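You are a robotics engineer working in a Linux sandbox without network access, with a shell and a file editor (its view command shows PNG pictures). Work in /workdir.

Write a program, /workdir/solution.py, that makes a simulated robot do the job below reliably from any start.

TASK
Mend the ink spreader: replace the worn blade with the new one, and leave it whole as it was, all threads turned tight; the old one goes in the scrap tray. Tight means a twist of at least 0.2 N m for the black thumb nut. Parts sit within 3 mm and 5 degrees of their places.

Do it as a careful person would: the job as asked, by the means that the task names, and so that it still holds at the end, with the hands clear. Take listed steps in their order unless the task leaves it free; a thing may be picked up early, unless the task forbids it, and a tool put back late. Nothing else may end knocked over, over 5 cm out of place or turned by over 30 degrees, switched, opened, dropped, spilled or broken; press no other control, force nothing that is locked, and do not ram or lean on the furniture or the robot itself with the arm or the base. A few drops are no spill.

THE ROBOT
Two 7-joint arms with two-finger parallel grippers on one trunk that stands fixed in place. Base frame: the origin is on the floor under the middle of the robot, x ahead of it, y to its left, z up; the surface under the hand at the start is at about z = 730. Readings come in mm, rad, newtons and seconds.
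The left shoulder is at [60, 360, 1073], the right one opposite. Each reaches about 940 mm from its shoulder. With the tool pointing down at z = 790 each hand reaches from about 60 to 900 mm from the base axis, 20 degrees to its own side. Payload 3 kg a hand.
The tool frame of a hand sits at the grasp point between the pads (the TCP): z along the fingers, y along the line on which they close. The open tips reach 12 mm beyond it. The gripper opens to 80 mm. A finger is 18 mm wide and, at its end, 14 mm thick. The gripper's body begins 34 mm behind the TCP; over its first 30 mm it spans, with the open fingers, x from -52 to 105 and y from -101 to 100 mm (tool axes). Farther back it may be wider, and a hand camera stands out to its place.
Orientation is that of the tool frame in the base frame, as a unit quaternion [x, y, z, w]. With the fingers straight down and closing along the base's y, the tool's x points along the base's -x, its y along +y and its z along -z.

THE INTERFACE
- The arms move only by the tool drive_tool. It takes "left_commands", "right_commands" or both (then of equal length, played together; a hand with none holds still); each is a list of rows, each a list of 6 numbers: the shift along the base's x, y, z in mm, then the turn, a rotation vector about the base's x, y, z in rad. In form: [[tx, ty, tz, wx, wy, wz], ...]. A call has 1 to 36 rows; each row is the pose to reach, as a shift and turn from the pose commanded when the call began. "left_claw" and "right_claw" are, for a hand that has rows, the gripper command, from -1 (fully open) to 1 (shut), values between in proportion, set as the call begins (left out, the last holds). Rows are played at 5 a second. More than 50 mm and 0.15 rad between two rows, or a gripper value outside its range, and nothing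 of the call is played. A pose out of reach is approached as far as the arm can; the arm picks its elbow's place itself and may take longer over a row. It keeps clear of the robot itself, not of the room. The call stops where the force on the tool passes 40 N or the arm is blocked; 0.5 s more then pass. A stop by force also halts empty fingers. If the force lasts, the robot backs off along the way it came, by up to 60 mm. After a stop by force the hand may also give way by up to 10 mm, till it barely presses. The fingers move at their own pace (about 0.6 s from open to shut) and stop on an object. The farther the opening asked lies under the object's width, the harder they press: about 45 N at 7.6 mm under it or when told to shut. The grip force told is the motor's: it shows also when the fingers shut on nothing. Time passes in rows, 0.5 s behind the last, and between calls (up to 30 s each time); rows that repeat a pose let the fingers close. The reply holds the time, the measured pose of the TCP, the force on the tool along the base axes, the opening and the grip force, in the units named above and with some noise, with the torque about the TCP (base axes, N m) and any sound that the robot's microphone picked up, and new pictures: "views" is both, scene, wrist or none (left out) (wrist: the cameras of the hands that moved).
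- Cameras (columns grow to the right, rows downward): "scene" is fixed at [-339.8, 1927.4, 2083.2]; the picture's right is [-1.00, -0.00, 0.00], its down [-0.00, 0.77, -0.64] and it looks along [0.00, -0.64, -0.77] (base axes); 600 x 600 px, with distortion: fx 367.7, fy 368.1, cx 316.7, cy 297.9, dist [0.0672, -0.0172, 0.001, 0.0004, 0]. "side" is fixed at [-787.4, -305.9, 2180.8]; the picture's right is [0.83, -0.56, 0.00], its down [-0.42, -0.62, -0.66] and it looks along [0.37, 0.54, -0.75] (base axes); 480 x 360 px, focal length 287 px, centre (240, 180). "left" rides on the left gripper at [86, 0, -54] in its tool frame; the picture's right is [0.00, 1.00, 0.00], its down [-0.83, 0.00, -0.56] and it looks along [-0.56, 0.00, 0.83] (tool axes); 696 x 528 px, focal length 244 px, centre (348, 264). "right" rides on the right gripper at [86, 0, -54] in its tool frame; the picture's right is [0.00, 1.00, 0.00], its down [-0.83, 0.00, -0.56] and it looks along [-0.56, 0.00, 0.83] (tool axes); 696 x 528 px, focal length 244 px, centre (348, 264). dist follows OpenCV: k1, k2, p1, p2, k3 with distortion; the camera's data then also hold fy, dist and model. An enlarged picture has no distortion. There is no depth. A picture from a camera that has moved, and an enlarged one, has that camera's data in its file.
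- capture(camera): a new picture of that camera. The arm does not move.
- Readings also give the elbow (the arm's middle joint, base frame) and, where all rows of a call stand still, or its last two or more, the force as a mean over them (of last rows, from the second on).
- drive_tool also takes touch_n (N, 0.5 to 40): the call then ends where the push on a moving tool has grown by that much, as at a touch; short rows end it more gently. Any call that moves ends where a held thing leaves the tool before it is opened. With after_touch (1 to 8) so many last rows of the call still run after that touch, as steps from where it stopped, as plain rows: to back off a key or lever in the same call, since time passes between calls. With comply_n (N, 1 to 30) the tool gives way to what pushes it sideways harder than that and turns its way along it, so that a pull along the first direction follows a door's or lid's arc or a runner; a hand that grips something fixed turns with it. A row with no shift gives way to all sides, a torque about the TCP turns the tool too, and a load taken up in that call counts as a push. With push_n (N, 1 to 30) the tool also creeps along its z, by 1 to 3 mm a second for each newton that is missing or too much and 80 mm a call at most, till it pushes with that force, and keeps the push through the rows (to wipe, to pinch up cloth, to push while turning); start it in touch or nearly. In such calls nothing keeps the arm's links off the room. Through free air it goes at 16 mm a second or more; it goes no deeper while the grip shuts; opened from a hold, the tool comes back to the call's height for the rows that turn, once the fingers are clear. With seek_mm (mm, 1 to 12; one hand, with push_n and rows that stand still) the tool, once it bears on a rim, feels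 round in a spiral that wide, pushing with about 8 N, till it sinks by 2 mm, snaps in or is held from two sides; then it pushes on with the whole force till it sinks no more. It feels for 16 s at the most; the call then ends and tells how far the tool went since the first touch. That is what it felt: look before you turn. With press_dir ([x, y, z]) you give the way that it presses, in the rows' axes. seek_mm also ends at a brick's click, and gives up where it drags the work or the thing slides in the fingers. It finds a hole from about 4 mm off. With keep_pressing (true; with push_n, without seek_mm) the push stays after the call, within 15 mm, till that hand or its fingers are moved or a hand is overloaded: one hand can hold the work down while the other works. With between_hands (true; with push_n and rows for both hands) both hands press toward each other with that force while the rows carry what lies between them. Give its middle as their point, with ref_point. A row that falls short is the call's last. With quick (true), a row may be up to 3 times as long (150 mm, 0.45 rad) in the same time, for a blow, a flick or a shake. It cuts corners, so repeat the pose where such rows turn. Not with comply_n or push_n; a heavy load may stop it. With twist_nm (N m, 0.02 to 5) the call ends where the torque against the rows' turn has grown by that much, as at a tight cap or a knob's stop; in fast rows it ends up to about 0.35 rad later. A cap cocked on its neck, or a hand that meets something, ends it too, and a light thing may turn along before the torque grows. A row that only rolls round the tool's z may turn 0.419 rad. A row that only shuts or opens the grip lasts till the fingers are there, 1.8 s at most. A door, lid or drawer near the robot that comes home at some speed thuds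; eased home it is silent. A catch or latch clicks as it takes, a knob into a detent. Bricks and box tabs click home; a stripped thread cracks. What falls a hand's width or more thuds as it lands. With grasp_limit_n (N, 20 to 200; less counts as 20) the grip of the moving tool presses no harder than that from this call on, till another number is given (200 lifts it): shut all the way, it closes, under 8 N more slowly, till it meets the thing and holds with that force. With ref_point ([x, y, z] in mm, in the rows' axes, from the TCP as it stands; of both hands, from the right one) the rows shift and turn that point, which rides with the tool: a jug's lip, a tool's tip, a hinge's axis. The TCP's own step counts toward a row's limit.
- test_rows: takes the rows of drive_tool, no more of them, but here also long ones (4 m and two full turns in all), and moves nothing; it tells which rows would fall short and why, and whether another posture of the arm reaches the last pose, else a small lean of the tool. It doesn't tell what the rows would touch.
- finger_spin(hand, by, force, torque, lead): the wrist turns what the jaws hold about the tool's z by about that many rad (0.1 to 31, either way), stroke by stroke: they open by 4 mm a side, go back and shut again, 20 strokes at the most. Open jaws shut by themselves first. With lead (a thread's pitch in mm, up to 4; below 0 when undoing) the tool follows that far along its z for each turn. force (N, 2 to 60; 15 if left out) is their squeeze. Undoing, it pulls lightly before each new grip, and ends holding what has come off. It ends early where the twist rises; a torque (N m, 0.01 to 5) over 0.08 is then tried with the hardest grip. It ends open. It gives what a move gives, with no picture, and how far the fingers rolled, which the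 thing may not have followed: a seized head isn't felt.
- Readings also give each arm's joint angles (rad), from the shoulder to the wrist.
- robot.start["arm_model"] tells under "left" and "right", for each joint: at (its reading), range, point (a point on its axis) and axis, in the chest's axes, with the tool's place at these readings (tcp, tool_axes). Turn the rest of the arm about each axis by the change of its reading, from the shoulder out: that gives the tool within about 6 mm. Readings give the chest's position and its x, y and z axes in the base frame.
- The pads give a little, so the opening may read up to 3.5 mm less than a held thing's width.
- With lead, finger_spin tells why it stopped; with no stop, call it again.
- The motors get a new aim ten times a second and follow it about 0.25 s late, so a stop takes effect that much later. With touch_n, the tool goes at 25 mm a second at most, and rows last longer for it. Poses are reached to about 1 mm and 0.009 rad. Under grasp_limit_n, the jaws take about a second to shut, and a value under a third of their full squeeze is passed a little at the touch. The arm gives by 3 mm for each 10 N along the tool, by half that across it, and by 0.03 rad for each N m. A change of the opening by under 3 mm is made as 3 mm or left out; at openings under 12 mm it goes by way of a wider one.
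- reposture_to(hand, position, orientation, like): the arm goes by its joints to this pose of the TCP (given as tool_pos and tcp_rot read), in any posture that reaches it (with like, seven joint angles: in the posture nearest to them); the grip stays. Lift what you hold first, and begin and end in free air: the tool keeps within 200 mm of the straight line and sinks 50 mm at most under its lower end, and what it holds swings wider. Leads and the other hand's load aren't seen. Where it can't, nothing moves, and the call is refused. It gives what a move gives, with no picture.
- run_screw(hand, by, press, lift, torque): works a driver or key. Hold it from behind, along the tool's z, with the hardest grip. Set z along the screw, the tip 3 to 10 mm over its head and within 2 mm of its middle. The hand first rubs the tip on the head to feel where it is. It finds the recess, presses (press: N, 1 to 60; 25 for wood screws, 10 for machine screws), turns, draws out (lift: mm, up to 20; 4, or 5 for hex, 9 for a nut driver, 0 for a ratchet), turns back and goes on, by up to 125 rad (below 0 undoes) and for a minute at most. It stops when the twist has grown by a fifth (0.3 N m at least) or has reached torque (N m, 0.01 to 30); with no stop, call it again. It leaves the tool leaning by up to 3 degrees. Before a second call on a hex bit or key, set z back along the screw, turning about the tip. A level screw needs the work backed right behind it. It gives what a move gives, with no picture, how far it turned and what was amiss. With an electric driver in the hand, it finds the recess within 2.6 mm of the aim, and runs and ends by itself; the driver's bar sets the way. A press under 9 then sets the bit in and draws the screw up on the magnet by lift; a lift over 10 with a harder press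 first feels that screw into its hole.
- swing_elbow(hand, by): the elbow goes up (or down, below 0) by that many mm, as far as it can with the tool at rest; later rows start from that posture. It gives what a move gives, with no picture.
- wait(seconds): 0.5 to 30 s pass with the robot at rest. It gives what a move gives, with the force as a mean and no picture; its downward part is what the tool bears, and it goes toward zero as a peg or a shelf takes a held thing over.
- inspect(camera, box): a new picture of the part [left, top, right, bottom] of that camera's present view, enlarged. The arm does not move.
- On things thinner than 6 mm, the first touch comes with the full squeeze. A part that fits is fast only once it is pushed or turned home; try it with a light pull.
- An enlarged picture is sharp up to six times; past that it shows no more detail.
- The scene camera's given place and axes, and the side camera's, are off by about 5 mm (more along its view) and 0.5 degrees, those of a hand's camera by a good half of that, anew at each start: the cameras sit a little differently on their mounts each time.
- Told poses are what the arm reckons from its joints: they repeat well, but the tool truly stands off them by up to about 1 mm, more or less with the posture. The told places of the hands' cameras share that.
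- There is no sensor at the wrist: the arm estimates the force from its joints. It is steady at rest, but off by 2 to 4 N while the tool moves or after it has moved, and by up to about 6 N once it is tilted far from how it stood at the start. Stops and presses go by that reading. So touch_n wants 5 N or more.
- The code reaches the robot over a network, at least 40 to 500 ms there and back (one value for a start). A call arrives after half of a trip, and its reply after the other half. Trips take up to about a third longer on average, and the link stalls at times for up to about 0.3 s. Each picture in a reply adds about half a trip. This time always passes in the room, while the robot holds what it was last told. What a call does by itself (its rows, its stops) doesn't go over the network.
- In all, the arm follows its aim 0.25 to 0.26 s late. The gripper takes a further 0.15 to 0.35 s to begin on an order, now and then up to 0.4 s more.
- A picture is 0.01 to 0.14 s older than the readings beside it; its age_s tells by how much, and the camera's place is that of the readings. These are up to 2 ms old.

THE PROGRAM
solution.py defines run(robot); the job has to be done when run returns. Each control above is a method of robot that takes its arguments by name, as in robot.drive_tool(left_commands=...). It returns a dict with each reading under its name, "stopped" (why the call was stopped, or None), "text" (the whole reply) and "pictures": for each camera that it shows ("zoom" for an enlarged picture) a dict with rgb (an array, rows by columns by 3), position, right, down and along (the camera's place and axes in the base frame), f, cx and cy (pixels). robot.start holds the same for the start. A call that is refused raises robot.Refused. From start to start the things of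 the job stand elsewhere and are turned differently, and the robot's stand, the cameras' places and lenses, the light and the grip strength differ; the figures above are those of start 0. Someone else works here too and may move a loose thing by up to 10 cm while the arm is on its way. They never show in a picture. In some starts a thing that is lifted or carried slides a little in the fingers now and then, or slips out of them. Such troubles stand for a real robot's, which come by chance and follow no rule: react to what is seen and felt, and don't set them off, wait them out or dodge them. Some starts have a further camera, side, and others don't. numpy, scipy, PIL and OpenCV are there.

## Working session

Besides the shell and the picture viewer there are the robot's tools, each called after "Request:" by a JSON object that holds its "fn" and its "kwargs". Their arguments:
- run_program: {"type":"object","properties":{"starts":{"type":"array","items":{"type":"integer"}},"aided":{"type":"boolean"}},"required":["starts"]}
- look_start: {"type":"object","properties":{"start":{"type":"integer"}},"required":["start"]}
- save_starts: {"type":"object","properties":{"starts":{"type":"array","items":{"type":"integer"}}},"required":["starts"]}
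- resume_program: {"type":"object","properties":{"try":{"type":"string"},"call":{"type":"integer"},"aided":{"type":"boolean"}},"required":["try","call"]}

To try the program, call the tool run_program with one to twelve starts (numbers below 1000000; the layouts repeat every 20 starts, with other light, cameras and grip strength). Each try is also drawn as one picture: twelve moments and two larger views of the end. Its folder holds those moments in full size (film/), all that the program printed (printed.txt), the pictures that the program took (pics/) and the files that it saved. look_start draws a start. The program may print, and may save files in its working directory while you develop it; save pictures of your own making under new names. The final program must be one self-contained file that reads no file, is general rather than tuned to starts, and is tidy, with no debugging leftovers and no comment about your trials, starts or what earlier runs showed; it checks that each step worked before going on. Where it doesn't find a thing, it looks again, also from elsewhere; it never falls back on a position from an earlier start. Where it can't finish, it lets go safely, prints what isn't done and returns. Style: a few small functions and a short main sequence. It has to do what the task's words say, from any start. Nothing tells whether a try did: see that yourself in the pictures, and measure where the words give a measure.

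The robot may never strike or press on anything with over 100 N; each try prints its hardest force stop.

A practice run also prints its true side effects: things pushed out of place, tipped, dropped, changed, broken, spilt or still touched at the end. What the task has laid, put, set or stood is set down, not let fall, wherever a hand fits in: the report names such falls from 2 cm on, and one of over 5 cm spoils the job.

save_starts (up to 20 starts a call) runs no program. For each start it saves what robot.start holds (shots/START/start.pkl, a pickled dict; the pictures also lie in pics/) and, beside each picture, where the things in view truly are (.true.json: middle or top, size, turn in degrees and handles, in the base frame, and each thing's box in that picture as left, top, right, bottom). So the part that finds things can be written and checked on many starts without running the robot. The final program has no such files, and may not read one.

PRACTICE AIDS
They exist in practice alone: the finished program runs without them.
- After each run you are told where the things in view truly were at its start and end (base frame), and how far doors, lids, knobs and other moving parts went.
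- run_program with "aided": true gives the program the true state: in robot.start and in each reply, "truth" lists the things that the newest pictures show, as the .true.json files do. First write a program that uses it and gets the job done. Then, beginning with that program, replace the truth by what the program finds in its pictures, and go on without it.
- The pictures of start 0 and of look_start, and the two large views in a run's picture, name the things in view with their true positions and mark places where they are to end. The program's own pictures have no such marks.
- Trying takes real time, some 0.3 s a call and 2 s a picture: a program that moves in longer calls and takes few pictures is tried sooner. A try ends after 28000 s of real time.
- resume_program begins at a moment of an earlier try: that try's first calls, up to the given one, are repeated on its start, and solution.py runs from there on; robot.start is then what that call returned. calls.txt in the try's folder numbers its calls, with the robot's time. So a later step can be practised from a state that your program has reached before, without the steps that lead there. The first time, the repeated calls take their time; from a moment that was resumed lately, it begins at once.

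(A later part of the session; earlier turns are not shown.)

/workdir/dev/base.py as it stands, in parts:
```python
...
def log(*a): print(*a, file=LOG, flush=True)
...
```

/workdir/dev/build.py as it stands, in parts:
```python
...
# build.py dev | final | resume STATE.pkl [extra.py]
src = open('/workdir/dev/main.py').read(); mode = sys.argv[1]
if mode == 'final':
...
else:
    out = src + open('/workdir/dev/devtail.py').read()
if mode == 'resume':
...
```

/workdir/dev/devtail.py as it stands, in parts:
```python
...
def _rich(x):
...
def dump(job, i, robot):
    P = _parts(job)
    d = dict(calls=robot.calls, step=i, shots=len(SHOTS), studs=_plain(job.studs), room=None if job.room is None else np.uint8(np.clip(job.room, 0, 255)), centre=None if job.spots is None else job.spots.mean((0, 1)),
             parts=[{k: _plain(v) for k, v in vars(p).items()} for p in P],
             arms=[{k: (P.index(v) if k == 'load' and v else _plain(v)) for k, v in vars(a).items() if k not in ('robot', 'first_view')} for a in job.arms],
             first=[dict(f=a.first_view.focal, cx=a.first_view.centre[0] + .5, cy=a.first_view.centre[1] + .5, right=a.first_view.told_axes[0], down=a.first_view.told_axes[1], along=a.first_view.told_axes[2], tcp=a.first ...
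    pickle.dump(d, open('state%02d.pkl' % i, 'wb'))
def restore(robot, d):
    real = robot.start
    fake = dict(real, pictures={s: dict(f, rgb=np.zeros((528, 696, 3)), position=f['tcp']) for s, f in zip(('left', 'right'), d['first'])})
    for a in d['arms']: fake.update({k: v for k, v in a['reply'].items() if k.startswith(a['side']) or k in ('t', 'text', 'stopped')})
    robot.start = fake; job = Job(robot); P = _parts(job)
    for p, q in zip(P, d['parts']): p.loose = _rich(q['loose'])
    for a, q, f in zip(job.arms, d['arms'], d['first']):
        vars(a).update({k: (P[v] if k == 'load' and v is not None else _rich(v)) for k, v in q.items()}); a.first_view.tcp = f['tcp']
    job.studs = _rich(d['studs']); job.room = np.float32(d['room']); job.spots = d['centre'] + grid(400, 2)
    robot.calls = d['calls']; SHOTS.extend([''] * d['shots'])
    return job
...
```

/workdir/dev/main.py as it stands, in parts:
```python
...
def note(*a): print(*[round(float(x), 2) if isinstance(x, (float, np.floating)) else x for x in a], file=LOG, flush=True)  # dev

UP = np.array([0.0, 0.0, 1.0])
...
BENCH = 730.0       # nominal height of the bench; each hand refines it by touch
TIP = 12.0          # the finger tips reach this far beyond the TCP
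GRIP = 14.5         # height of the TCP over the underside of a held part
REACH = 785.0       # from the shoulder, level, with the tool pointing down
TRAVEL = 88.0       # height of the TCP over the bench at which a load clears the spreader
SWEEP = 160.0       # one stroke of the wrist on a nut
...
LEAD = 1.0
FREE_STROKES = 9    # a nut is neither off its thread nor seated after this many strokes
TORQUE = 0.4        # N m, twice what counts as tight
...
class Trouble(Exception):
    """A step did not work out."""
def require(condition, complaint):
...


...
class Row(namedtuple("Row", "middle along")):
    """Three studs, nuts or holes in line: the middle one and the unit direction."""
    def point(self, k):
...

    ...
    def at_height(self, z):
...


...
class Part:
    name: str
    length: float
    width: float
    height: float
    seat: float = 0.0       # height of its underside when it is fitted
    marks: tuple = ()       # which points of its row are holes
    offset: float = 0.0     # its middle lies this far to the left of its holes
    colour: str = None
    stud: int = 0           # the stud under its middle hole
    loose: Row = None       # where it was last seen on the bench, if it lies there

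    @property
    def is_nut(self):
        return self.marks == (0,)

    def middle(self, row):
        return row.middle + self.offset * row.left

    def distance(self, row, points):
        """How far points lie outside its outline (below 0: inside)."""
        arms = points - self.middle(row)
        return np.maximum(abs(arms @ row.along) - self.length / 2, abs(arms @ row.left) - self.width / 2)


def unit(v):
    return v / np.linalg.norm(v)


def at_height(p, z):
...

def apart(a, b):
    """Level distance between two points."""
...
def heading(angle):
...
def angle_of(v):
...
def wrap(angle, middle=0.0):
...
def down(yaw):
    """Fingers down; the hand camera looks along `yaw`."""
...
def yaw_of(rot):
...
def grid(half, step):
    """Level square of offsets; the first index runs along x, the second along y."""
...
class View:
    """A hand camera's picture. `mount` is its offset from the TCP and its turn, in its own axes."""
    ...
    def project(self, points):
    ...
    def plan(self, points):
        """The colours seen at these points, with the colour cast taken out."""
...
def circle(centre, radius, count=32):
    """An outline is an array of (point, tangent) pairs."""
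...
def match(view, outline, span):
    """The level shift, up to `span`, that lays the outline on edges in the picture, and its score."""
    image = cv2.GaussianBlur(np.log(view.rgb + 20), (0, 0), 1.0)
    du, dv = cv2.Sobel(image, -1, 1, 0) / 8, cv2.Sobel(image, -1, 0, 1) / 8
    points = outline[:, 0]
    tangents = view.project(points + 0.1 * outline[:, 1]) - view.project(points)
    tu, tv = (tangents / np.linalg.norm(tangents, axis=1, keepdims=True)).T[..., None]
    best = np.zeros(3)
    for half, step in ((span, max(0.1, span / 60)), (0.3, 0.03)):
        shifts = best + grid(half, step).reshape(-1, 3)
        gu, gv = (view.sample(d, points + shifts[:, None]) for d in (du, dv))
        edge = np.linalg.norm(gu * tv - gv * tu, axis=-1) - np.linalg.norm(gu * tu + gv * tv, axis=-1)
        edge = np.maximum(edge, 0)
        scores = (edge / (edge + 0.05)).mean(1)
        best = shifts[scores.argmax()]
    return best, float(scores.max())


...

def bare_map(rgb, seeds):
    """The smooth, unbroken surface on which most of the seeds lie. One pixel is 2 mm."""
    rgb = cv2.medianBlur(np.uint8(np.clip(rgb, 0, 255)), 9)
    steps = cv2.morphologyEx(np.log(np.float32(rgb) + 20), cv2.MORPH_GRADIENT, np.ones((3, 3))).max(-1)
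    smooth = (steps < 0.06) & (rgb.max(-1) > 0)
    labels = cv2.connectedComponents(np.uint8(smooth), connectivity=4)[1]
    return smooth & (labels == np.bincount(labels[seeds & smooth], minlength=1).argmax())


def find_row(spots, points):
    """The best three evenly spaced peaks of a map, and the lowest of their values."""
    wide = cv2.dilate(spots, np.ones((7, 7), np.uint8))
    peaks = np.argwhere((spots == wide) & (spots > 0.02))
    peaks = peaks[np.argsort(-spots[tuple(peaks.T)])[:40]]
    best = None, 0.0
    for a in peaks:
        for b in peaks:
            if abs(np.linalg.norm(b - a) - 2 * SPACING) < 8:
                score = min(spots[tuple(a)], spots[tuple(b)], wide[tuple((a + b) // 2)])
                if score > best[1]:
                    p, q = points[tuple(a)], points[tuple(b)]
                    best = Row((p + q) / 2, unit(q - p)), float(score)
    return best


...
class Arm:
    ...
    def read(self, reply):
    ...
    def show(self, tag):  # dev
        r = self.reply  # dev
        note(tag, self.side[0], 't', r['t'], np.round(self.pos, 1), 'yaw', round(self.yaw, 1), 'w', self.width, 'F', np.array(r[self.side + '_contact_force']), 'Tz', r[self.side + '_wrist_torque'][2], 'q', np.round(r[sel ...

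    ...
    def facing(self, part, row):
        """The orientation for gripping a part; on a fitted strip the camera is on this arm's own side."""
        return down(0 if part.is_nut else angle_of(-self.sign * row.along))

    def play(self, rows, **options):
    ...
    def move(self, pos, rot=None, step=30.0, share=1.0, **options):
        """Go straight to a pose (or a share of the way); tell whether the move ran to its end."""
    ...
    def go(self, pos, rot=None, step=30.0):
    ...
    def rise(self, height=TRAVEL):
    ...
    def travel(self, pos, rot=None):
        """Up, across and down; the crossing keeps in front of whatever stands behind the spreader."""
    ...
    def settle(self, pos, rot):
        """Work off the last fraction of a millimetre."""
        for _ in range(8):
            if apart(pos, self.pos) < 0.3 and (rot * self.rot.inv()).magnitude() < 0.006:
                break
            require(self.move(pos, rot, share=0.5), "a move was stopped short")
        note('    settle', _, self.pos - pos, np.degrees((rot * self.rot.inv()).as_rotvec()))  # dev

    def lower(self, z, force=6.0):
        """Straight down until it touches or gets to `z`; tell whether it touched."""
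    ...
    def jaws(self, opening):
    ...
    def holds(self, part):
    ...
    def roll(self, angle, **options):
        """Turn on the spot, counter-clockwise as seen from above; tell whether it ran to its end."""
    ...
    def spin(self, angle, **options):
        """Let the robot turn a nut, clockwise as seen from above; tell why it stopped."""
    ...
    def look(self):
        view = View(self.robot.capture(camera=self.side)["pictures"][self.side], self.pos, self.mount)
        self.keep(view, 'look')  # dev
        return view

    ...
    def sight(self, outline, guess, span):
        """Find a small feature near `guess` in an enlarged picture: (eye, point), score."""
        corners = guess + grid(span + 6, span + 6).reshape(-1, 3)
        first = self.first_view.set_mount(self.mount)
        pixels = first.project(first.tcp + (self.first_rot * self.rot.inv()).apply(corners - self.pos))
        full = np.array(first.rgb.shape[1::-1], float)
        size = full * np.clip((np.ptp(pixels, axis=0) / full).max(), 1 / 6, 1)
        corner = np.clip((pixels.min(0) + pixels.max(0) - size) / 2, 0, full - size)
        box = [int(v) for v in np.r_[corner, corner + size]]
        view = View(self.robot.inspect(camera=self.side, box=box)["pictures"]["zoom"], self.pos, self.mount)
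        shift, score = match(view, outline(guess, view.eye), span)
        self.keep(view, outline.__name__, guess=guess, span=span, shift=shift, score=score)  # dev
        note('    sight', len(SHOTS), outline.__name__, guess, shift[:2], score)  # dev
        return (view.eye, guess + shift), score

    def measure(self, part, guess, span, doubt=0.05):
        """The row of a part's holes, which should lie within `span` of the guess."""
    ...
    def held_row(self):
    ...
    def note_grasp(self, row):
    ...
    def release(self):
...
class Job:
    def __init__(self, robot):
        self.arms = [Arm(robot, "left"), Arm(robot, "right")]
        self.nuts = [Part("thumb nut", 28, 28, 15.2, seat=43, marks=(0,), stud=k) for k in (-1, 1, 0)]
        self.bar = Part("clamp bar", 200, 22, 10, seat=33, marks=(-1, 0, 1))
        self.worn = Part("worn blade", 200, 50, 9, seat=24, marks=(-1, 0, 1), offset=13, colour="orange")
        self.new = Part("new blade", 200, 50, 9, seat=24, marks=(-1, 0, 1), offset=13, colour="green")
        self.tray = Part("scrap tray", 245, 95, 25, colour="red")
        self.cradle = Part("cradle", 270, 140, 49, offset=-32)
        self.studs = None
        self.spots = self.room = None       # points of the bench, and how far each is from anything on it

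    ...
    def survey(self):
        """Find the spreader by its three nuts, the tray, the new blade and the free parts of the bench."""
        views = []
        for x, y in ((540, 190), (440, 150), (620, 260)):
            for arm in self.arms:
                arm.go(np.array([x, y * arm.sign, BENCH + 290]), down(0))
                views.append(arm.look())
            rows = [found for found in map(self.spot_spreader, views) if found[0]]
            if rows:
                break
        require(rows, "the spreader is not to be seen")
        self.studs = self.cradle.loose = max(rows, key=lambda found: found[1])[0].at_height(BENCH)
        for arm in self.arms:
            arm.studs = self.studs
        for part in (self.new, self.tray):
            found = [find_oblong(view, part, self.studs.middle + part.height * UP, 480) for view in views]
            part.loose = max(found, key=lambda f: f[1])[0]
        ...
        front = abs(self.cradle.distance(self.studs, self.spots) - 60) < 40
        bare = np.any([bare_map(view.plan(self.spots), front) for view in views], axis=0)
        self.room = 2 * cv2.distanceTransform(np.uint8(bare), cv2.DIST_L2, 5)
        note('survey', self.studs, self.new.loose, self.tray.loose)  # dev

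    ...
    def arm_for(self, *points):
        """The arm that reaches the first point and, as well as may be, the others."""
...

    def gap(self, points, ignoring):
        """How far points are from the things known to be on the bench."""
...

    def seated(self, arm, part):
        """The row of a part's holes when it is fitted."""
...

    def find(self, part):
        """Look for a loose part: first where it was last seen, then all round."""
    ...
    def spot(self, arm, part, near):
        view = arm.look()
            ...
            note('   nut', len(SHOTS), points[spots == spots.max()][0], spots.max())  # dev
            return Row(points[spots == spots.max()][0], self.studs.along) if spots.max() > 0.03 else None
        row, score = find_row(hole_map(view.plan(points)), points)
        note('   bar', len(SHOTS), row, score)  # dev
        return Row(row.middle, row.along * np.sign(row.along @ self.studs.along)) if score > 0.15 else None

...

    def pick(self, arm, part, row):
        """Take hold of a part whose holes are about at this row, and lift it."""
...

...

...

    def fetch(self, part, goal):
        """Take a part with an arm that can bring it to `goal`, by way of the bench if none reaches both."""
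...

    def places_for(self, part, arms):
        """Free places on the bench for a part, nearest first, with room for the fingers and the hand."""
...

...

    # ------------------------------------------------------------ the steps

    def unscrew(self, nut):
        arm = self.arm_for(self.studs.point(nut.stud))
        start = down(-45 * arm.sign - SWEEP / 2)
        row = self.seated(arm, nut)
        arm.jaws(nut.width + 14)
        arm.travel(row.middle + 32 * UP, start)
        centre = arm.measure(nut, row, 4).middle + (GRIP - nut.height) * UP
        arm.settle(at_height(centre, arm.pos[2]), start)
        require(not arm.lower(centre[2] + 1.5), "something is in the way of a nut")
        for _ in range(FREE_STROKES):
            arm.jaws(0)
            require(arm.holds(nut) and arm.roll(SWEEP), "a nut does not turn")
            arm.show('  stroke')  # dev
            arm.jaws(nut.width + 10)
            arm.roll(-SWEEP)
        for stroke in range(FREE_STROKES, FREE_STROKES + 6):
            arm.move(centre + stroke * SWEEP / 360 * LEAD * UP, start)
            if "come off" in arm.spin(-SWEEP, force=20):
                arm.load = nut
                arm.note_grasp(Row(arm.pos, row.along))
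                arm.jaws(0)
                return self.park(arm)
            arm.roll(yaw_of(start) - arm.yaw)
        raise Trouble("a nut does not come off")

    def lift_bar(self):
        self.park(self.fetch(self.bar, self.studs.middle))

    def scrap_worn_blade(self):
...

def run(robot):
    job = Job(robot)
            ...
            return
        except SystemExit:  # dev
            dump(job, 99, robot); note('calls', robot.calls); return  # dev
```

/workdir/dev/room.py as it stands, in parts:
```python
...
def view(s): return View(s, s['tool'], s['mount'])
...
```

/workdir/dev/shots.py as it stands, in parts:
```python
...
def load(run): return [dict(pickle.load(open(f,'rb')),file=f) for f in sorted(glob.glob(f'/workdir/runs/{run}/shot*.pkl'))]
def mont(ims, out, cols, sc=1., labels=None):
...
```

View /tmp/m.png

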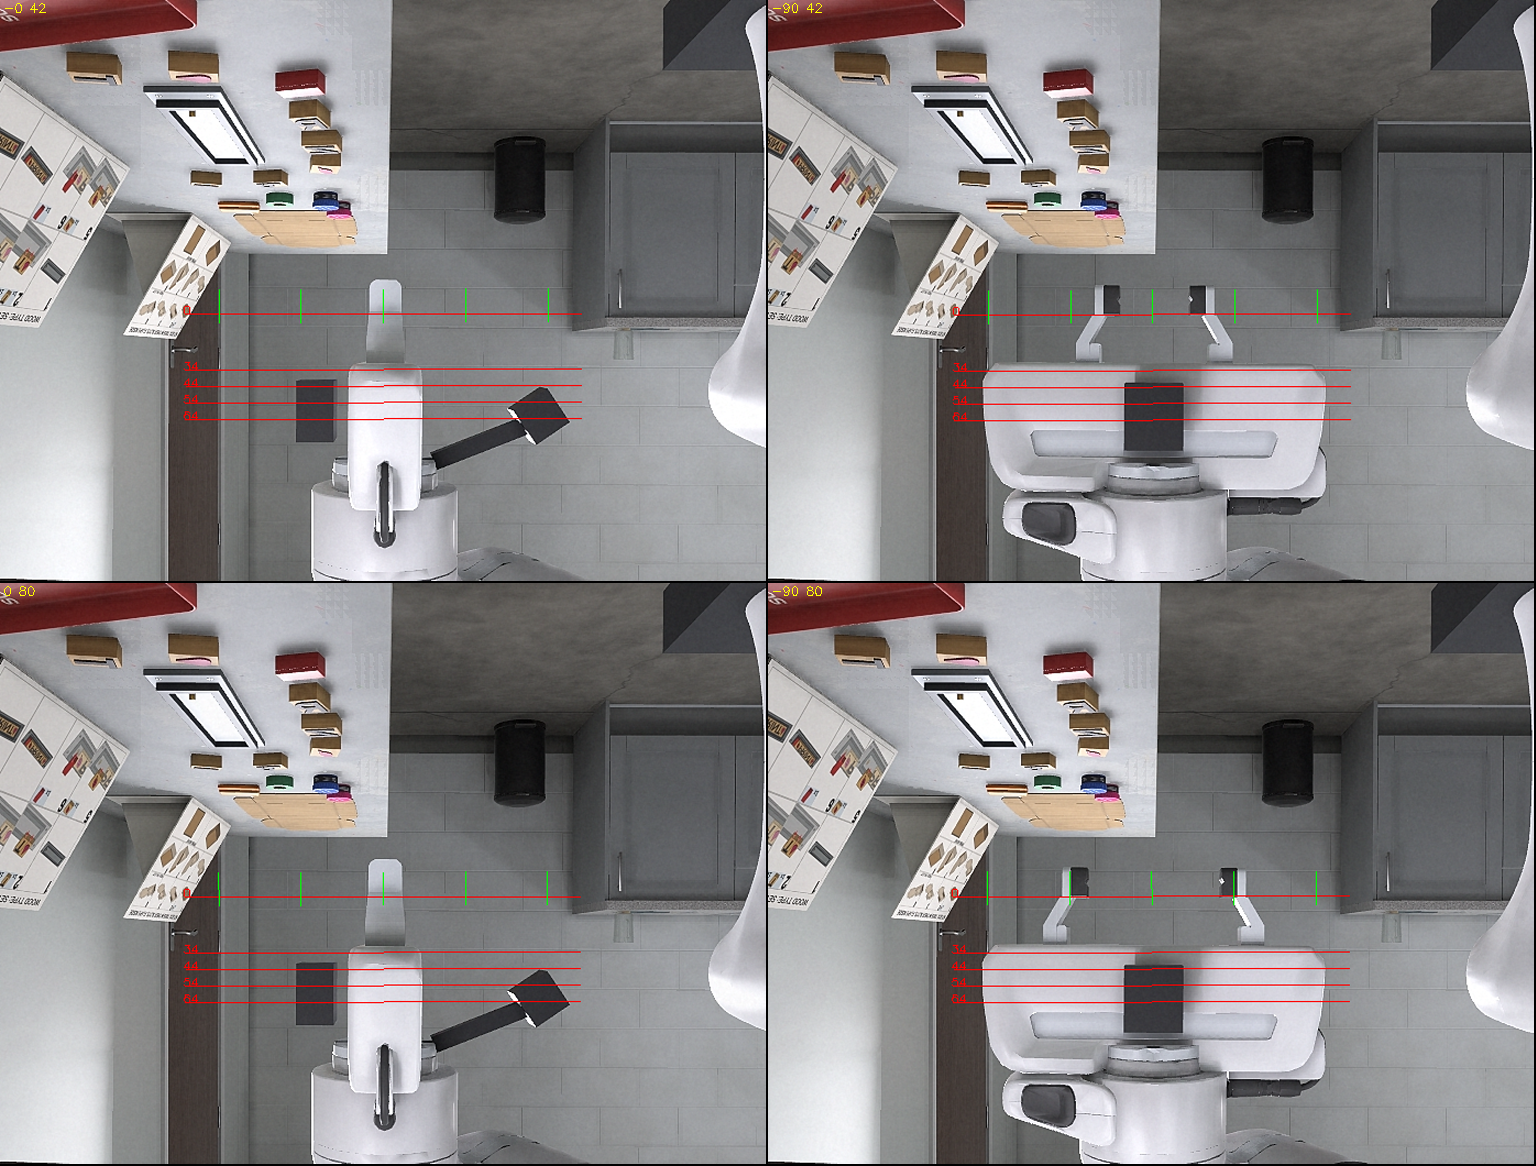

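```bash
cd /workdir; python3 - <<'EOF'
s=open('dev/main.py').read()
def rep(a,b):
    global s
    assert s.count(a)==1,(s.count(a),a); s=s.replace(a,b)
def between(a,b,new):
    global s
    i=s.index(a); j=s.index(b,i); s=s[:i]+new+s[j:]
rep("GRIP = 14.5 ","GRIP = 15.5 ")
between("    def distance(self, row, points):","\n\ndef unit",'''    def distance(self, row, points, fingers=False):
        """How far points lie outside its outline, or outside that with the room for fingers at its sides."""
        x, y = (abs((points - self.middle(row)) @ axis) for axis in (row.along, row.left))
        body = np.maximum(x - self.length / 2, y - self.width / 2)
        return np.minimum(body, np.maximum(x - 12, y - self.width / 2 - 23)) if fingers and self.marks else body
''')
rep("    loose: Row = None ","    strokes: int = 0        # how far a nut is undone\n    loose: Row = None ")
between("def bare_map","def find_row",'''def bare_map(rgb, seeds):
    """1 on the smooth, unbroken surface on which most seeds lie, -1 off it, 0 out of view. One pixel is 2 mm."""
    rgb = cv2.medianBlur(np.uint8(np.clip(rgb, 0, 255)), 9)
    steps = cv2.morphologyEx(np.log(np.float32(rgb) + 20), cv2.MORPH_GRADIENT, np.ones((3, 3))).max(-1)
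    in_view = cv2.erode(rgb.max(-1), np.ones((5, 5))) > 0
    smooth = in_view & (steps < 0.06)
    labels = cv2.connectedComponents(np.uint8(smooth), connectivity=4)[1]
    bare = smooth & (labels == np.bincount(labels[seeds & smooth], minlength=1).argmax())
    return 2 * bare - in_view


''')
rep("self.spots = self.room = None       # points of the bench, and how far each is from anything on it","self.spots = self.bare = None       # a grid of points, and which of them lie on free bench")
between("        views = []\n        for x, y in ((540","        require(rows,",'''        views = [arm.first_view for arm in self.arms]
        for x in (470, 590):
            for arm in self.arms:
                arm.go(np.array([x, 190 * arm.sign, BENCH + 290]), down(0))
                views.append(arm.look())
        rows = [found for found in map(self.spot_spreader, views) if found[0]]
''')
between("        bare = np.any([bare_map","        note('survey'",'''        self.bare = sum(bare_map(view.plan(self.spots), front) for view in views) >= 0
        self.bare &= np.any([view.plan(self.spots).max(-1) > 0 for view in views], axis=0)
        self.bare |= self.gap(self.spots) < 28
''')
between("    def gap(self","    def seated",'''    def gap(self, points, ignoring=None, fingers=False):
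        """How far points are from the things known to be on the bench."""
        things = [self.cradle, self.tray, self.new, self.worn, self.bar, *self.nuts]
        return np.min([t.distance(t.loose, points, fingers) for t in things if t.loose and t is not ignoring], axis=0)

''')
rep('''        return down(0 if part.is_nut else angle_of(-self.sign * row.along))''','''        return down(angle_of(row.along if part.is_nut else -self.sign * row.along))''')
rep("if apart(pos, self.pos) < 0.3 and (rot","if apart(pos, self.pos) < 0.3 and abs(pos - self.pos)[2] < 1 and (rot")
rep("return Row(points[spots == spots.max()][0], self.studs.along)","return Row(points[spots == spots.max()][0], heading(0))")
rep("return Row(row.middle, row.along * np.sign(row.along @ self.studs.along)) if score > 0.15 else None","return Row(row.middle, row.along * np.sign(row.along @ self.studs.along)) if score > 0.2 else None")
between("    def pick(self, arm, part, row):","    def fetch",'''    def best_grip(self, part, row):
        """The row, turned if it is a nut's, and the shift along it at which the hand has room."""
        def room(option):
            turned, shift = option
            tcp = part.middle(turned) + shift * turned.along
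            fingers = self.gap(tcp + np.outer([-1, 1], turned.left) * (part.width / 2 + 14), part)
            palm = min(apart(tcp + d * turned.left, self.studs.point(k)) for d in range(-90, 91, 30) for k in (-1, 0, 1))
            return min(15, fingers.min(), palm - 25 if part.is_nut else 15)

        if not part.loose:
            return row, 0
        if part.is_nut:
            return max(((Row(row.middle, heading(a)), 0) for a in (0, 30, -30, 60, -60, 90)), key=room)
        return max(((row, shift) for shift in (0, 12, -12, 24, -24)), key=room)

    def pick(self, arm, part, row):
        """Take hold of a part whose holes are about at this row, and lift it."""
        row, shift = self.best_grip(part, row)

        def grip_at(row):
            return part.middle(row) + shift * row.along + (GRIP - part.height) * UP

        arm.jaws(part.width + 14)
        arm.travel(grip_at(row) + 32 * UP, arm.facing(part, row))
        if part.loose:
            row = arm.measure(part, row, 7).at_height(row.middle[2])
        arm.settle(at_height(grip_at(row), arm.pos[2]), arm.facing(part, row))
        arm.lower(grip_at(row)[2])
        arm.show('  at grip')  # dev
        require(arm.pos[2] < grip_at(row)[2] + 2, f"something is in the way of the {part.name}")
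        if part.loose:
            row = arm.measure(part, row, 3)
        arm.jaws(0)
        require(arm.holds(part), f"the hand does not hold the {part.name}")
        arm.note_grasp(row)
        lifted = arm.move(arm.pos + 30 * UP, step=4, touch_n=25)
        arm.show('  lifted')  # dev
        if not lifted and arm.holds(part):
            arm.lower(grip_at(row)[2])
        require(lifted and arm.holds(part), f"the {part.name} does not come up")
        arm.load = part

''')
between("    def places_for","    # ------------------------------------------------------------ the steps",'''    def place_for(self, part, arms):
        """The nearest free place for a part, with room for the fingers, within reach of these arms."""
        taken = np.float32(~self.bare | (self.gap(self.spots, part, fingers=True) < 0))
        allowed = self.spots[..., 0] < self.studs.middle[0] - 70
        for arm in arms:
            allowed &= np.linalg.norm((self.spots - arm.shoulder)[..., :2], axis=-1) < REACH - 20
        aim = self.studs.point(1.4 * part.stud) + (80 if part.is_nut else 140) * self.studs.left
        options = []
        for along in [heading(0)] if part.is_nut else [self.studs.along, -arms[0].sign * heading(0)]:
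            shape = part.distance(Row(np.zeros(3), along), grid(120, 2), fingers=True) < 12
            fits = allowed & (cv2.filter2D(taken, -1, np.float32(shape), borderType=cv2.BORDER_REPLICATE) < 0.5)
            options += [Row(p, along) for p in self.spots[fits]]
        require(options, f"there is no room for the {part.name}")
        return min(options, key=lambda row: apart(row.middle, aim))

    def park(self, arm, users=()):
        """Set the part in the hand down on a free place."""
        part = arm.load
        for _ in range(3):
            place = self.place_for(part, [arm, *users]).at_height(arm.bench + part.height)
            arm.travel(at_height(part.middle(place), arm.bench + GRIP + 25), arm.facing(part, place))
            require(arm.holds(part), f"the {part.name} slipped out of the hand")
            if arm.lower(arm.bench + GRIP - 7) and arm.pos[2] < arm.bench + GRIP + 6:
                arm.show('  parked')  # dev
                part.loose = place
                return arm.release()
            self.bare &= part.distance(place, self.spots) > 0
        raise Trouble(f"the {part.name} can't be set down")

    def let_go(self):
        """Empty both hands, setting down what they carry, and raise them."""
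        for arm in self.arms:
            if arm.load and arm.holds(arm.load):
                self.park(arm)
            elif arm.load:
                arm.load.loose, arm.load = arm.held_row().at_height(arm.bench), None
            elif arm.pos[2] < arm.bench + TRAVEL - 3:
                arm.jaws(arm.width + 8)
            arm.rise()

''')
between("    def unscrew","    def lift_bar",'''    def unscrew(self, nut):
        if nut.loose:
            return self.find(nut)
        arm = self.arm_for(self.studs.point(nut.stud))
        start = down(-45 * arm.sign - SWEEP / 2)
        row = Row(self.seated(arm, nut).middle + nut.strokes * STROKE_LEAD * UP, heading(0))
        arm.jaws(nut.width + 14)
        arm.travel(row.middle + 32 * UP, start)
        centre = at_height(arm.measure(nut, row, 4).middle, arm.bench + nut.seat + GRIP)
        arm.settle(at_height(centre, arm.pos[2]), start)
        require(not arm.lower(row.middle[2] - nut.height + GRIP), "something is in the way of a nut")
        while nut.strokes < FREE_STROKES + 5:
            nut.strokes += 1
            if nut.strokes <= FREE_STROKES:
                arm.jaws(0)
                require(arm.holds(nut) and arm.roll(SWEEP), "a nut does not turn")
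                arm.jaws(nut.width + 10)
            else:
                arm.move(centre + nut.strokes * STROKE_LEAD * UP, start)
                if "come off" in arm.spin(-SWEEP, force=20):
                    arm.load = nut
                    arm.note_grasp(Row(arm.pos, heading(0)))
                    arm.jaws(0)
                    return self.park(arm)
            arm.roll(wrap(yaw_of(start), -45 * arm.sign) - arm.yaw)
        raise Trouble("a nut does not come off")

''')
rep("FREE_STROKES = 9 ","STROKE_LEAD = LEAD * SWEEP / 360\nFREE_STROKES = 10")
between("def run(robot):","        except SystemExit",'''def attempt(job, step, *arguments):
    for tries_left in range(4, -1, -1):
        try:
            job.let_go()
            return step(*arguments)
        except Trouble as trouble:
            note('TROUBLE', trouble); print('retry:', trouble)  # dev
            [arm.look() for arm in job.arms if arm.pos[2] < 1000]  # dev
            if not tries_left:
                raise


def run(robot):
    job = Job(robot)
    steps = [("finding the spreader", job.survey),
             *[("finding the studs", job.calibrate, arm) for arm in job.arms],
             *[("taking a nut off", job.unscrew, nut) for nut in job.nuts],
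             ("taking the clamp bar off", job.lift_bar),
             ("putting the worn blade in the scrap tray", job.scrap_worn_blade),
             ("fitting the new blade", job.fit_strip, job.new),
             ("fitting the clamp bar", job.fit_strip, job.bar),
             *[("screwing a nut on", job.screw_on, nut) for nut in job.nuts]]
    for i, (name, step, *arguments) in enumerate(steps):
        note('=====', i, name, 'calls', robot.calls)  # dev
        dump(job, i, robot)  # dev
        try:
            attempt(job, step, *arguments)
        except Trouble as trouble:
            print(name, trouble)
            return
''')
open('dev/main.py','w').write(s)
t=open('dev/devtail.py').read()
t=t.replace("room=None if job.room is None else np.uint8(np.clip(job.room, 0, 255))","room=job.bare").replace("job.room = np.float32(d['room'])","job.bare = d['room'] > 0").replace("p.loose = _rich(q['loose'])","p.loose = _rich(q['loose']); p.strokes = q.get('strokes', 0)")
open('dev/devtail.py','w').write(t)
EOF
sed -i "s/(self.stopped or '')\[:130\]/(self.stopped or '').replace('the force on the tool changed by as much as was asked', 'TOUCH').split('; the commanded')[0][:200]/" dev/main.py
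python3 dev/build.py resume runs/007_start7/state09.pkl; sed -n 298,303p runs/007_start7/calls.txt
```

```text
resume at call 300
889 lines
298 580.9 s inspect
299 581.2 s inspect
300 581.5 s inspect
301 583.4 s drive_tool
302 588.1 s drive_tool
303 589.2 s drive_tool
```

Request:
{"fn": "resume_program", "kwargs": {"try": "007_start7", "call": 300}}

```text
start 7: the program ran to its end; ended at 719 s after 105 calls; force stops 0; side effects: blade nut2 is still touched; picture: runs/009_start7/film.png
truly, at the start (base frame, mm): new blade middle [585.0, -196.0, 734.0], turned -6.0 degrees; long clamp bar middle [681.0, 40.0, 768.0], turned -90.0 degrees; black thumb nut middle [681.0, 105.0, 780.0], turned -90.0 degrees; black thumb nut middle [681.0, 40.0, 780.0], turned -90.0 degrees; black thumb nut middle [681.0, -25.0, 780.0], turned -90.0 degrees; worn blade middle [668.0, 40.0, 758.0], turned -90.0 degrees; blade scrap top [742.0, 346.0, 734.0], turned -75.0 degrees; red lock middle [545.0, 540.0, 740.0], turned -75.0 degrees; drop block middle [650.0, 490.0, 742.0], turned -100.0 degrees; scrap tray middle [742.0, 346.0, 742.0], turned -75.0 degrees; squeegee handle middle [715.0, 40.0, 760.0], turned -90.0 degrees
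truly, at the end (base frame, mm): new blade middle [668.0, 42.0, 758.0], turned -90.0 degrees; long clamp bar middle [681.0, 41.0, 768.0], turned -90.0 degrees; black thumb nut middle [589.0, 97.0, 737.0], turned -3.0 degrees; black thumb nut middle [564.0, 43.0, 737.0], turned -21.0 degrees; black thumb nut middle [681.0, -24.0, 786.0], turned 6.0 degrees; worn blade middle [742.0, 347.0, 738.0], turned 16.0 degrees; blade scrap top [743.0, 347.0, 734.0], turned -75.0 degrees; squeegee handle middle [715.0, 41.0, 760.0], turned -90.0 degrees; squeegee leaflet middle [1003.0, 42.0, 863.0], turned -89.0 degrees; red lock middle [545.0, 540.0, 740.0], turned -75.0 degrees; scrap tray middle [743.0, 347.0, 742.0], turned -75.0 degrees; drop block middle [650.0, 490.0, 742.0], turned -100.0 degrees; letter r block middle [545.0, 650.0, 742.0], turned -165.0 degrees
retry: something is in the way of the clamp bar
```

```bash
cd /workdir; cut -c1-220 runs/009_start7/log.txt; cat >> dev/shots.py <<'EOF'
def sheet(run, idx=None, cols=6, sc=0.36, out='/tmp/m.png', draw=True):
    import os; cwd=os.getcwd(); os.chdir('/tmp'); import main as M; os.chdir(cwd)
    S={int(s['file'][-7:-4]):s for s in load(run)}; ims=[]; lab=[]
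    for i in (idx or sorted(S)):
        s=S[i]; im=np.ascontiguousarray(s['rgb']).copy()
        if 'guess' in s and draw:
            v=M.View(s,s['tool'],s['mount'])
            for u in v.project(getattr(M,s['tag'])(s['guess']+s.get('shift',0),v.eye)[:,0]): cv2.circle(im,tuple(int(round(x)) for x in u),2,(255,0,255),-1)
        ims.append(cv2.resize(im,(int(696*sc),int(528*sc)),interpolation=cv2.INTER_AREA)); lab.append('%d %s %s'%(i,s['tag'][:4],'%.2f'%s['score'] if 'score' in s else ''))
    mont(ims,out,cols,1,lab)
EOF
python3 -c "
import sys; sys.path.insert(0,'/workdir/dev')
from shots import *; sheet('009_start7')"
```

```text
===== 9 fitting the clamp bar calls 300
    sight 35 stud_outline [680.96 -25.16 779.3 ] [-0.77  0.37] 0.52
    sight 36 stud_outline [680.88  39.84 779.3 ] [-0.8   0.03] 0.43
    sight 37 stud_outline [680.81 104.84 779.3 ] [-0.83  0.  ] 0.43
   studs [-0.8   0.06 -0.03] [-0.03 -0.    0.03] 0.15
   bar 38 Row(middle=array([508.25,  58.04, 740.3 ]), along=array([0., 1., 0.])) 1.08
    sight 39 hole_outline [508.25  -6.96 740.3 ] [0.18 0.32] 0.84
    sight 40 hole_outline [508.25  58.04 740.3 ] [0.15 0.26] 0.57
    sight 41 hole_outline [508.25 123.04 740.3 ] [-0.18  0.23] 0.54
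   measure clamp bar [ 0.05  0.25 -0.01] [-0.18 -0.    0.01] 0.07
    settle 6 [ 0.  -0.1  0. ] [-0.24  0.08  0.16]
   STOP l t 615.7 [508.5  58.3 752.6] yaw -90.0 w 36.5 F [ 0.1 -0.9  1.6] Tz 0.05 q [ 0.5  0.1  2.2 -0.9] stopped in row 11 (left hand): TOUCH 
  at grip l t 615.7 [508.5  58.3 752.6] yaw -90.0 w 36.5 F [ 0.1 -0.9  1.6] Tz 0.05 q [ 0.5  0.1  2.2 -0.9] stopped in row 11 (left hand): TOUCH 
TROUBLE something is in the way of the clamp bar
    sight 43 stud_outline [680.19 -25.1  779.3 ] [0.3  0.76] 0.51
    sight 44 stud_outline [680.08  39.9  779.3 ] [0.4  0.37] 0.43
    sight 45 stud_outline [679.98 104.9  779.3 ] [0.4 0.4] 0.42
   studs [ 0.37  0.44 -0.02] [0.05 0.   0.03] 0.16
   bar 46 Row(middle=array([475.25, -16.46, 740.3 ]), along=array([ 0., -1.,  0.])) 0.75
    sight 47 hole_outline [475.25 -81.46 740.3 ] [ 0.   -0.03] 0.83
    sight 48 hole_outline [475.25 -16.46 740.3 ] [-0.03 -0.09] 0.56
    sight 49 hole_outline [475.25  48.54 740.3 ] [ 0.29 -0.03] 0.54
   measure clamp bar [ 0.09 -0.05  0.  ] [ 0.15 -0.    0.  ] 0.09
    settle 7 [-0.04 -0.4   0.3 ] [ 0.41  0.08 -0.45]
  at grip l t 646.9 [475.2 -16.5 745.1] yaw -89.7 w 35.5 F [-0.8 -0.3  2.6] Tz 0.14 q [ 0.6  0.1  2.1 -0.7]  
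    sight 50 hole_outline [475.19 -81.5  740.3 ] [0.3  0.63] 0.83
    sight 51 hole_outline [475.34 -16.5  740.3 ] [0.07 0.3 ] 0.63
    sight 52 hole_outline [475.48  48.5  740.3 ] [ 0.53 -0.27] 0.42
   measure clamp bar [ 0.3  -0.09 -0.06] [ 0.11 -0.    0.05] 0.18
  lifted l t 651.5 [475.4 -16.2 775.3] yaw -89.7 w 21.8 F [-0.4 -0.5 -2.6] Tz -0.19 q [ 0.6  0.1  2.2 -0.7]  
    sight 53 hole_outline [680.19 -24.67 803.91] [-0.33  0.07] 0.81
    sight 54 hole_outline [680.63  40.33 804.24] [-0.56  0.23] 0.6
    sight 55 hole_outline [681.08 105.33 804.57] [-1.07  0.27] 0.39
   measure clamp bar [-0.65  0.26  0.02] [-0.37  0.   -0.06] 0.08
    settle 4 [0.03 0.23 0.86] [ 0.08 -0.   -0.21]
   STOP l t 664.5 [680.6  40.  778.4] yaw -89.4 w 21.8 F [-1.5  0.1  2. ] Tz 0.0 q [ 0.4  0.1  1.6 -1. ] stopped in row 9 (left hand): TOUCH 
  seated l t 664.5 [680.6  40.  778.4] yaw -89.4 w 21.8 F [-1.5  0.1  2. ] Tz 0.0 q [ 0.4  0.1  1.6 -1. ] stopped in row 9 (left hand): TOUCH 
   seat error [ 0.03 -0.28  0.16]
    sight 56 hole_outline [680.5  -24.66 773.3 ] [ 0.9  -0.33] 0.51
    sight 57 hole_outline [680.45  40.34 773.3 ] [ 0.53 -0.06] 0.55
    sight 58 hole_outline [680.39 105.34 773.3 ] [ 0.3  -0.43] 0.72
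   measure clamp bar [ 0.58 -0.31 -0.02] [-0.3 -0.   0. ] 0.18
===== 10 screwing a nut on calls 370
    sight 59 stud_outline [680.6  -24.27 779.1 ] [0.4 0.2] 0.41
    sight 60 stud_outline [680.76  40.73 779.1 ] [ 0.67 -0.2 ] 0.44
    sight 61 stud_outline [680.92 105.73 779.1 ] [ 0.57 -0.6 ] 0.47
   studs [ 0.55 -0.04 -0.07] [ 0.09 -0.   -0.05] 0.25
   nut 62 [588.7 -16.6 745.3] 0.23
    sight 63 ring_outline [588.7 -16.6 745.3] [-0.38  0.38] 0.56
   measure thumb nut [-0.38  0.38  0.  ] [0. 0. 0.] 0.0
    settle 7 [-0.82 -0.28 -0.3 ] [ 0.11 -0.11 -0.23]
  at grip r t 702.4 [587.7 -16.7 745.4] yaw 0.2 w 41.9 F [0.1 0.2 0.5] Tz 0.0 q [ 0.8 -0.2  1.8  0.4]  
    sight 64 ring_outline [588.32 -16.22 745.3 ] [-0.44 -0.1 ] 0.57
   measure thumb nut [-0.44 -0.1   0.  ] [0. 0. 0.] 0.0
  lifted r t 706.4 [587.8 -16.2 776. ] yaw 0.2 w 26.6 F [-0.6  0.3  0.5] Tz -0.25 q [ 0.8 -0.2  1.9  0.4]  
    sight 65 ring_outline [680.16 -24.41 806.9 ] [0.03 0.23] 0.56
   measure thumb nut [0.03 0.23 0.  ] [0. 0. 0.] 0.0
    settle 4 [-0.16  0.23  0.3 ] [ 0.   -0.    0.03]
   grasp [-0.35  0.12  0.2 ]
   STOP r t 719.3 [681.3 -24.8 793.8] yaw 125.0 w 26.6 F [ 1.5 -0.1  0.7] Tz 0.11 q [ 0.4  0.1  1.5 -1.6] stopped in row 3 (right hand): TOUCH 
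  on stud r t 719.3 [681.3 -24.8 793.8] yaw 125.0 w 26.6 F [ 1.5 -0.1  0.7] Tz 0.11 q [ 0.4  0.1  1.5 -1.6] stopped in row 3 (right hand): TOUCH 
   nut bottom over tip [-0.06 -0.27 -0.7 ]
calls 405
```

View /tmp/m.png

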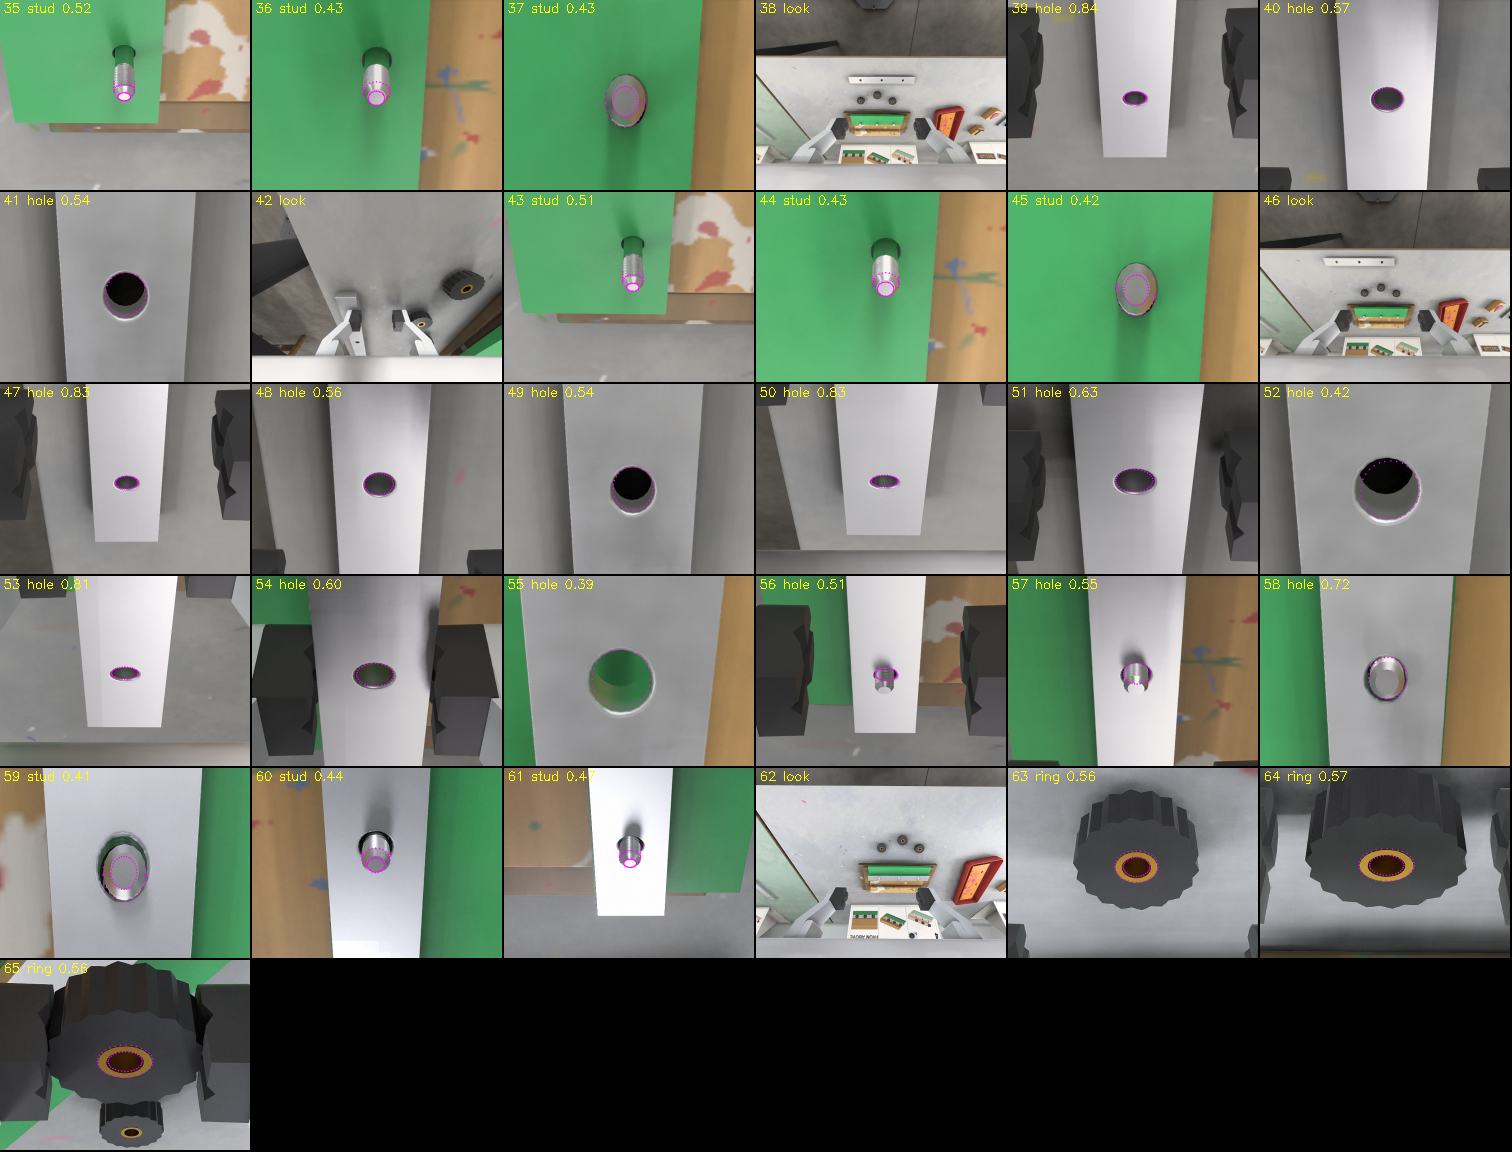

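```bash
cd /workdir; head -3 runs/009_start7/calls.txt; tail -3 runs/009_start7/calls.txt; python3 - <<'EOF'
s=open('dev/main.py').read()
def rep(a,b):
    global s
    assert s.count(a)==1,(s.count(a),a); s=s.replace(a,b)
rep('''        view = View(self.robot.capture(camera=self.side)["pictures"][self.side], self.pos, self.mount)
''','''        reply = self.robot.capture(camera=self.side)
        self.read(reply)
        view = View(reply["pictures"][self.side], self.pos, self.mount)
''')
rep('''        view = View(self.robot.inspect(camera=self.side, box=box)["pictures"]["zoom"], self.pos, self.mount)
''','''        reply = self.robot.inspect(camera=self.side, box=box)
        note('      crept', reply[self.side + '_tool_pos'] - self.pos, reply['pictures']['zoom']['position'] - (reply[self.side + '_tool_pos'] + self.rot.apply([86, 0, -54])))  # dev
        self.read(reply)
        view = View(reply["pictures"]["zoom"], self.pos, self.mount)
''')
rep('''    image = cv2.GaussianBlur(np.log(view.rgb + 20), (0, 0), 1.0)
    du, dv = cv2.Sobel(image, -1, 1, 0) / 8, cv2.Sobel(image, -1, 0, 1) / 8
    points = outline[:, 0]
''','''    points = outline[:, 0]
    blur = max(1.0, 0.15 * view.focal / ((points[0] - view.eye) @ view.axes[2]))
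    image = cv2.GaussianBlur(np.log(view.rgb + 20), (0, 0), blur) * np.float32(blur / 8)
    du, dv = cv2.Sobel(image, -1, 1, 0), cv2.Sobel(image, -1, 0, 1)
''')
open('dev/main.py','w').write(s)
EOF
cat > /tmp/x.py <<'EOF'

def _run(robot):
    job = restore(robot, STATE); arm = job.arms[1]; nut = arm.load
    def ring(tag, z=None):
        (eye, p), sc = arm.sight(ring_outline, at_height(arm.studs.point(nut.stud), z or arm.pos[2]), 4)
        d = p - eye; c = arm.studs.point(nut.stud); t = ((c - eye)[:2] @ d[:2]) / (d[:2] @ d[:2]); note(tag, 'ring z', (eye + t * d)[2], 'side', (eye + t * d - c)[:2])
    def full(tag): note(tag, arm.reply['text'].replace('\n', ' | ')[:900])
    ring('start')
    for i in range(4):
        arm.play([np.r_[0, 0, 0, 0, 0, -0.14 * k] for k in range(1, 6)], push_n=5); arm.show('push roll')
    ring('after 160')
    z = arm.pos[2]
    arm.move(arm.pos + 2.5 * UP, step=1, touch_n=6); arm.show('pull'); ring('pulled')
    arm.move(at_height(arm.pos, z)); arm.show('back')
    arm.jaws(38); ring('open'); arm.roll(SWEEP); ring('open back')
    for i in range(8):
        arm.jaws(0); arm.roll(-SWEEP, twist_nm=0.2); arm.show('stroke'); arm.jaws(38); arm.roll(125 - arm.yaw); ring('stroke %d' % i)
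        arm.move(arm.pos - STROKE_LEAD * UP)
    for i in range(5):
        why = arm.spin(SWEEP, torque=TORQUE); ring('spin')
        if why: full('end'); break
        arm.roll(125 - arm.yaw)
    arm.rise()
EOF
python3 dev/build.py resume runs/009_start7/state99.pkl /tmp/x.py
```

```text
1 1.9 s drive_tool
2 2.0 s capture
3 3.4 s drive_tool
403 717.0 s drive_tool
404 718.0 s drive_tool
405 719.3 s drive_tool
resume at call 405
918 lines
```

Request:
{"fn": "resume_program", "kwargs": {"try": "009_start7", "call": 405}}

```text
start 7: the program crashed; ended at 720 s after 1 calls; force stops 0; side effects: blade nut2 is still touched; picture: runs/010_start7/film.png
truly, at the start (base frame, mm): new blade middle [585.0, -196.0, 734.0], turned -6.0 degrees; long clamp bar middle [681.0, 40.0, 768.0], turned -90.0 degrees; black thumb nut middle [681.0, 105.0, 780.0], turned -90.0 degrees; black thumb nut middle [681.0, 40.0, 780.0], turned -90.0 degrees; black thumb nut middle [681.0, -25.0, 780.0], turned -90.0 degrees; worn blade middle [668.0, 40.0, 758.0], turned -90.0 degrees; blade scrap top [742.0, 346.0, 734.0], turned -75.0 degrees; red lock middle [545.0, 540.0, 740.0], turned -75.0 degrees; drop block middle [650.0, 490.0, 742.0], turned -100.0 degrees; scrap tray middle [742.0, 346.0, 742.0], turned -75.0 degrees; squeegee handle middle [715.0, 40.0, 760.0], turned -90.0 degrees
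truly, at the end (base frame, mm): new blade middle [668.0, 42.0, 758.0], turned -90.0 degrees; long clamp bar middle [681.0, 40.0, 768.0], turned -90.0 degrees; black thumb nut middle [589.0, 97.0, 737.0], turned -3.0 degrees; black thumb nut middle [564.0, 43.0, 737.0], turned -21.0 degrees; black thumb nut middle [681.0, -24.0, 786.0], turned 30.0 degrees; worn blade middle [742.0, 347.0, 738.0], turned 16.0 degrees; blade scrap top [743.0, 347.0, 734.0], turned -75.0 degrees; squeegee handle middle [715.0, 41.0, 760.0], turned -90.0 degrees; squeegee leaflet middle [1003.0, 42.0, 863.0], turned -89.0 degrees; red lock middle [545.0, 540.0, 740.0], turned -75.0 degrees; scrap tray middle [743.0, 347.0, 742.0], turned -75.0 degrees; drop block middle [650.0, 490.0, 742.0], turned -100.0 degrees; letter r block middle [545.0, 650.0, 742.0], turned -165.0 degrees
Traceback (most recent call last):
  File "solution.py", line 891, in run
    try: _run(Counted(robot))
         ~~~~^^^^^^^^^^^^^^^^
  File "solution.py", line 903, in _run
    ring('start')
    ~~~~^^^^^^^^^
  File "solution.py", line 900, in ring
    (eye, p), sc = arm.sight(ring_outline, at_height(arm.studs.point(nut.stud), z or arm.pos[2]), 4)
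                   ~~~~~~~~~^^^^^^^^^^^^^^^^^^^^^^^^^^^^^^^^^^^^^^^^^^^^^^^^^^^^^^^^^^^^^^^^^^^^^^^^
  File "solution.py", line 459, in sight
    note('      crept', reply[self.side + '_tool_pos'] - self.pos, reply['pictures']['zoom']['position'] - (reply[self.side + '_tool_pos'] + self.rot.apply([86, 0, -54])))  # dev
                        ~~~~~^^^^^^^^^^^^^^^^^^^^^^^^^
KeyError: 'right_tool_pos'
```

```bash
cd /workdir; cut -c1-1000 runs/010_start7/log.txt | grep -v sight
```

```text
Traceback (most recent call last):
  File "solution.py", line 891, in run
    try: _run(Counted(robot))
         ~~~~^^^^^^^^^^^^^^^^
  File "solution.py", line 903, in _run
    ring('start')
    ~~~~^^^^^^^^^
  File "solution.py", line 900, in ring
    note('      crept', reply[self.side + '_tool_pos'] - self.pos, reply['pictures']['zoom']['position'] - (reply[self.side + '_tool_pos'] + self.rot.apply([86, 0, -54])))  # dev
                        ~~~~~^^^^^^^^^^^^^^^^^^^^^^^^^
KeyError: 'right_tool_pos'
```

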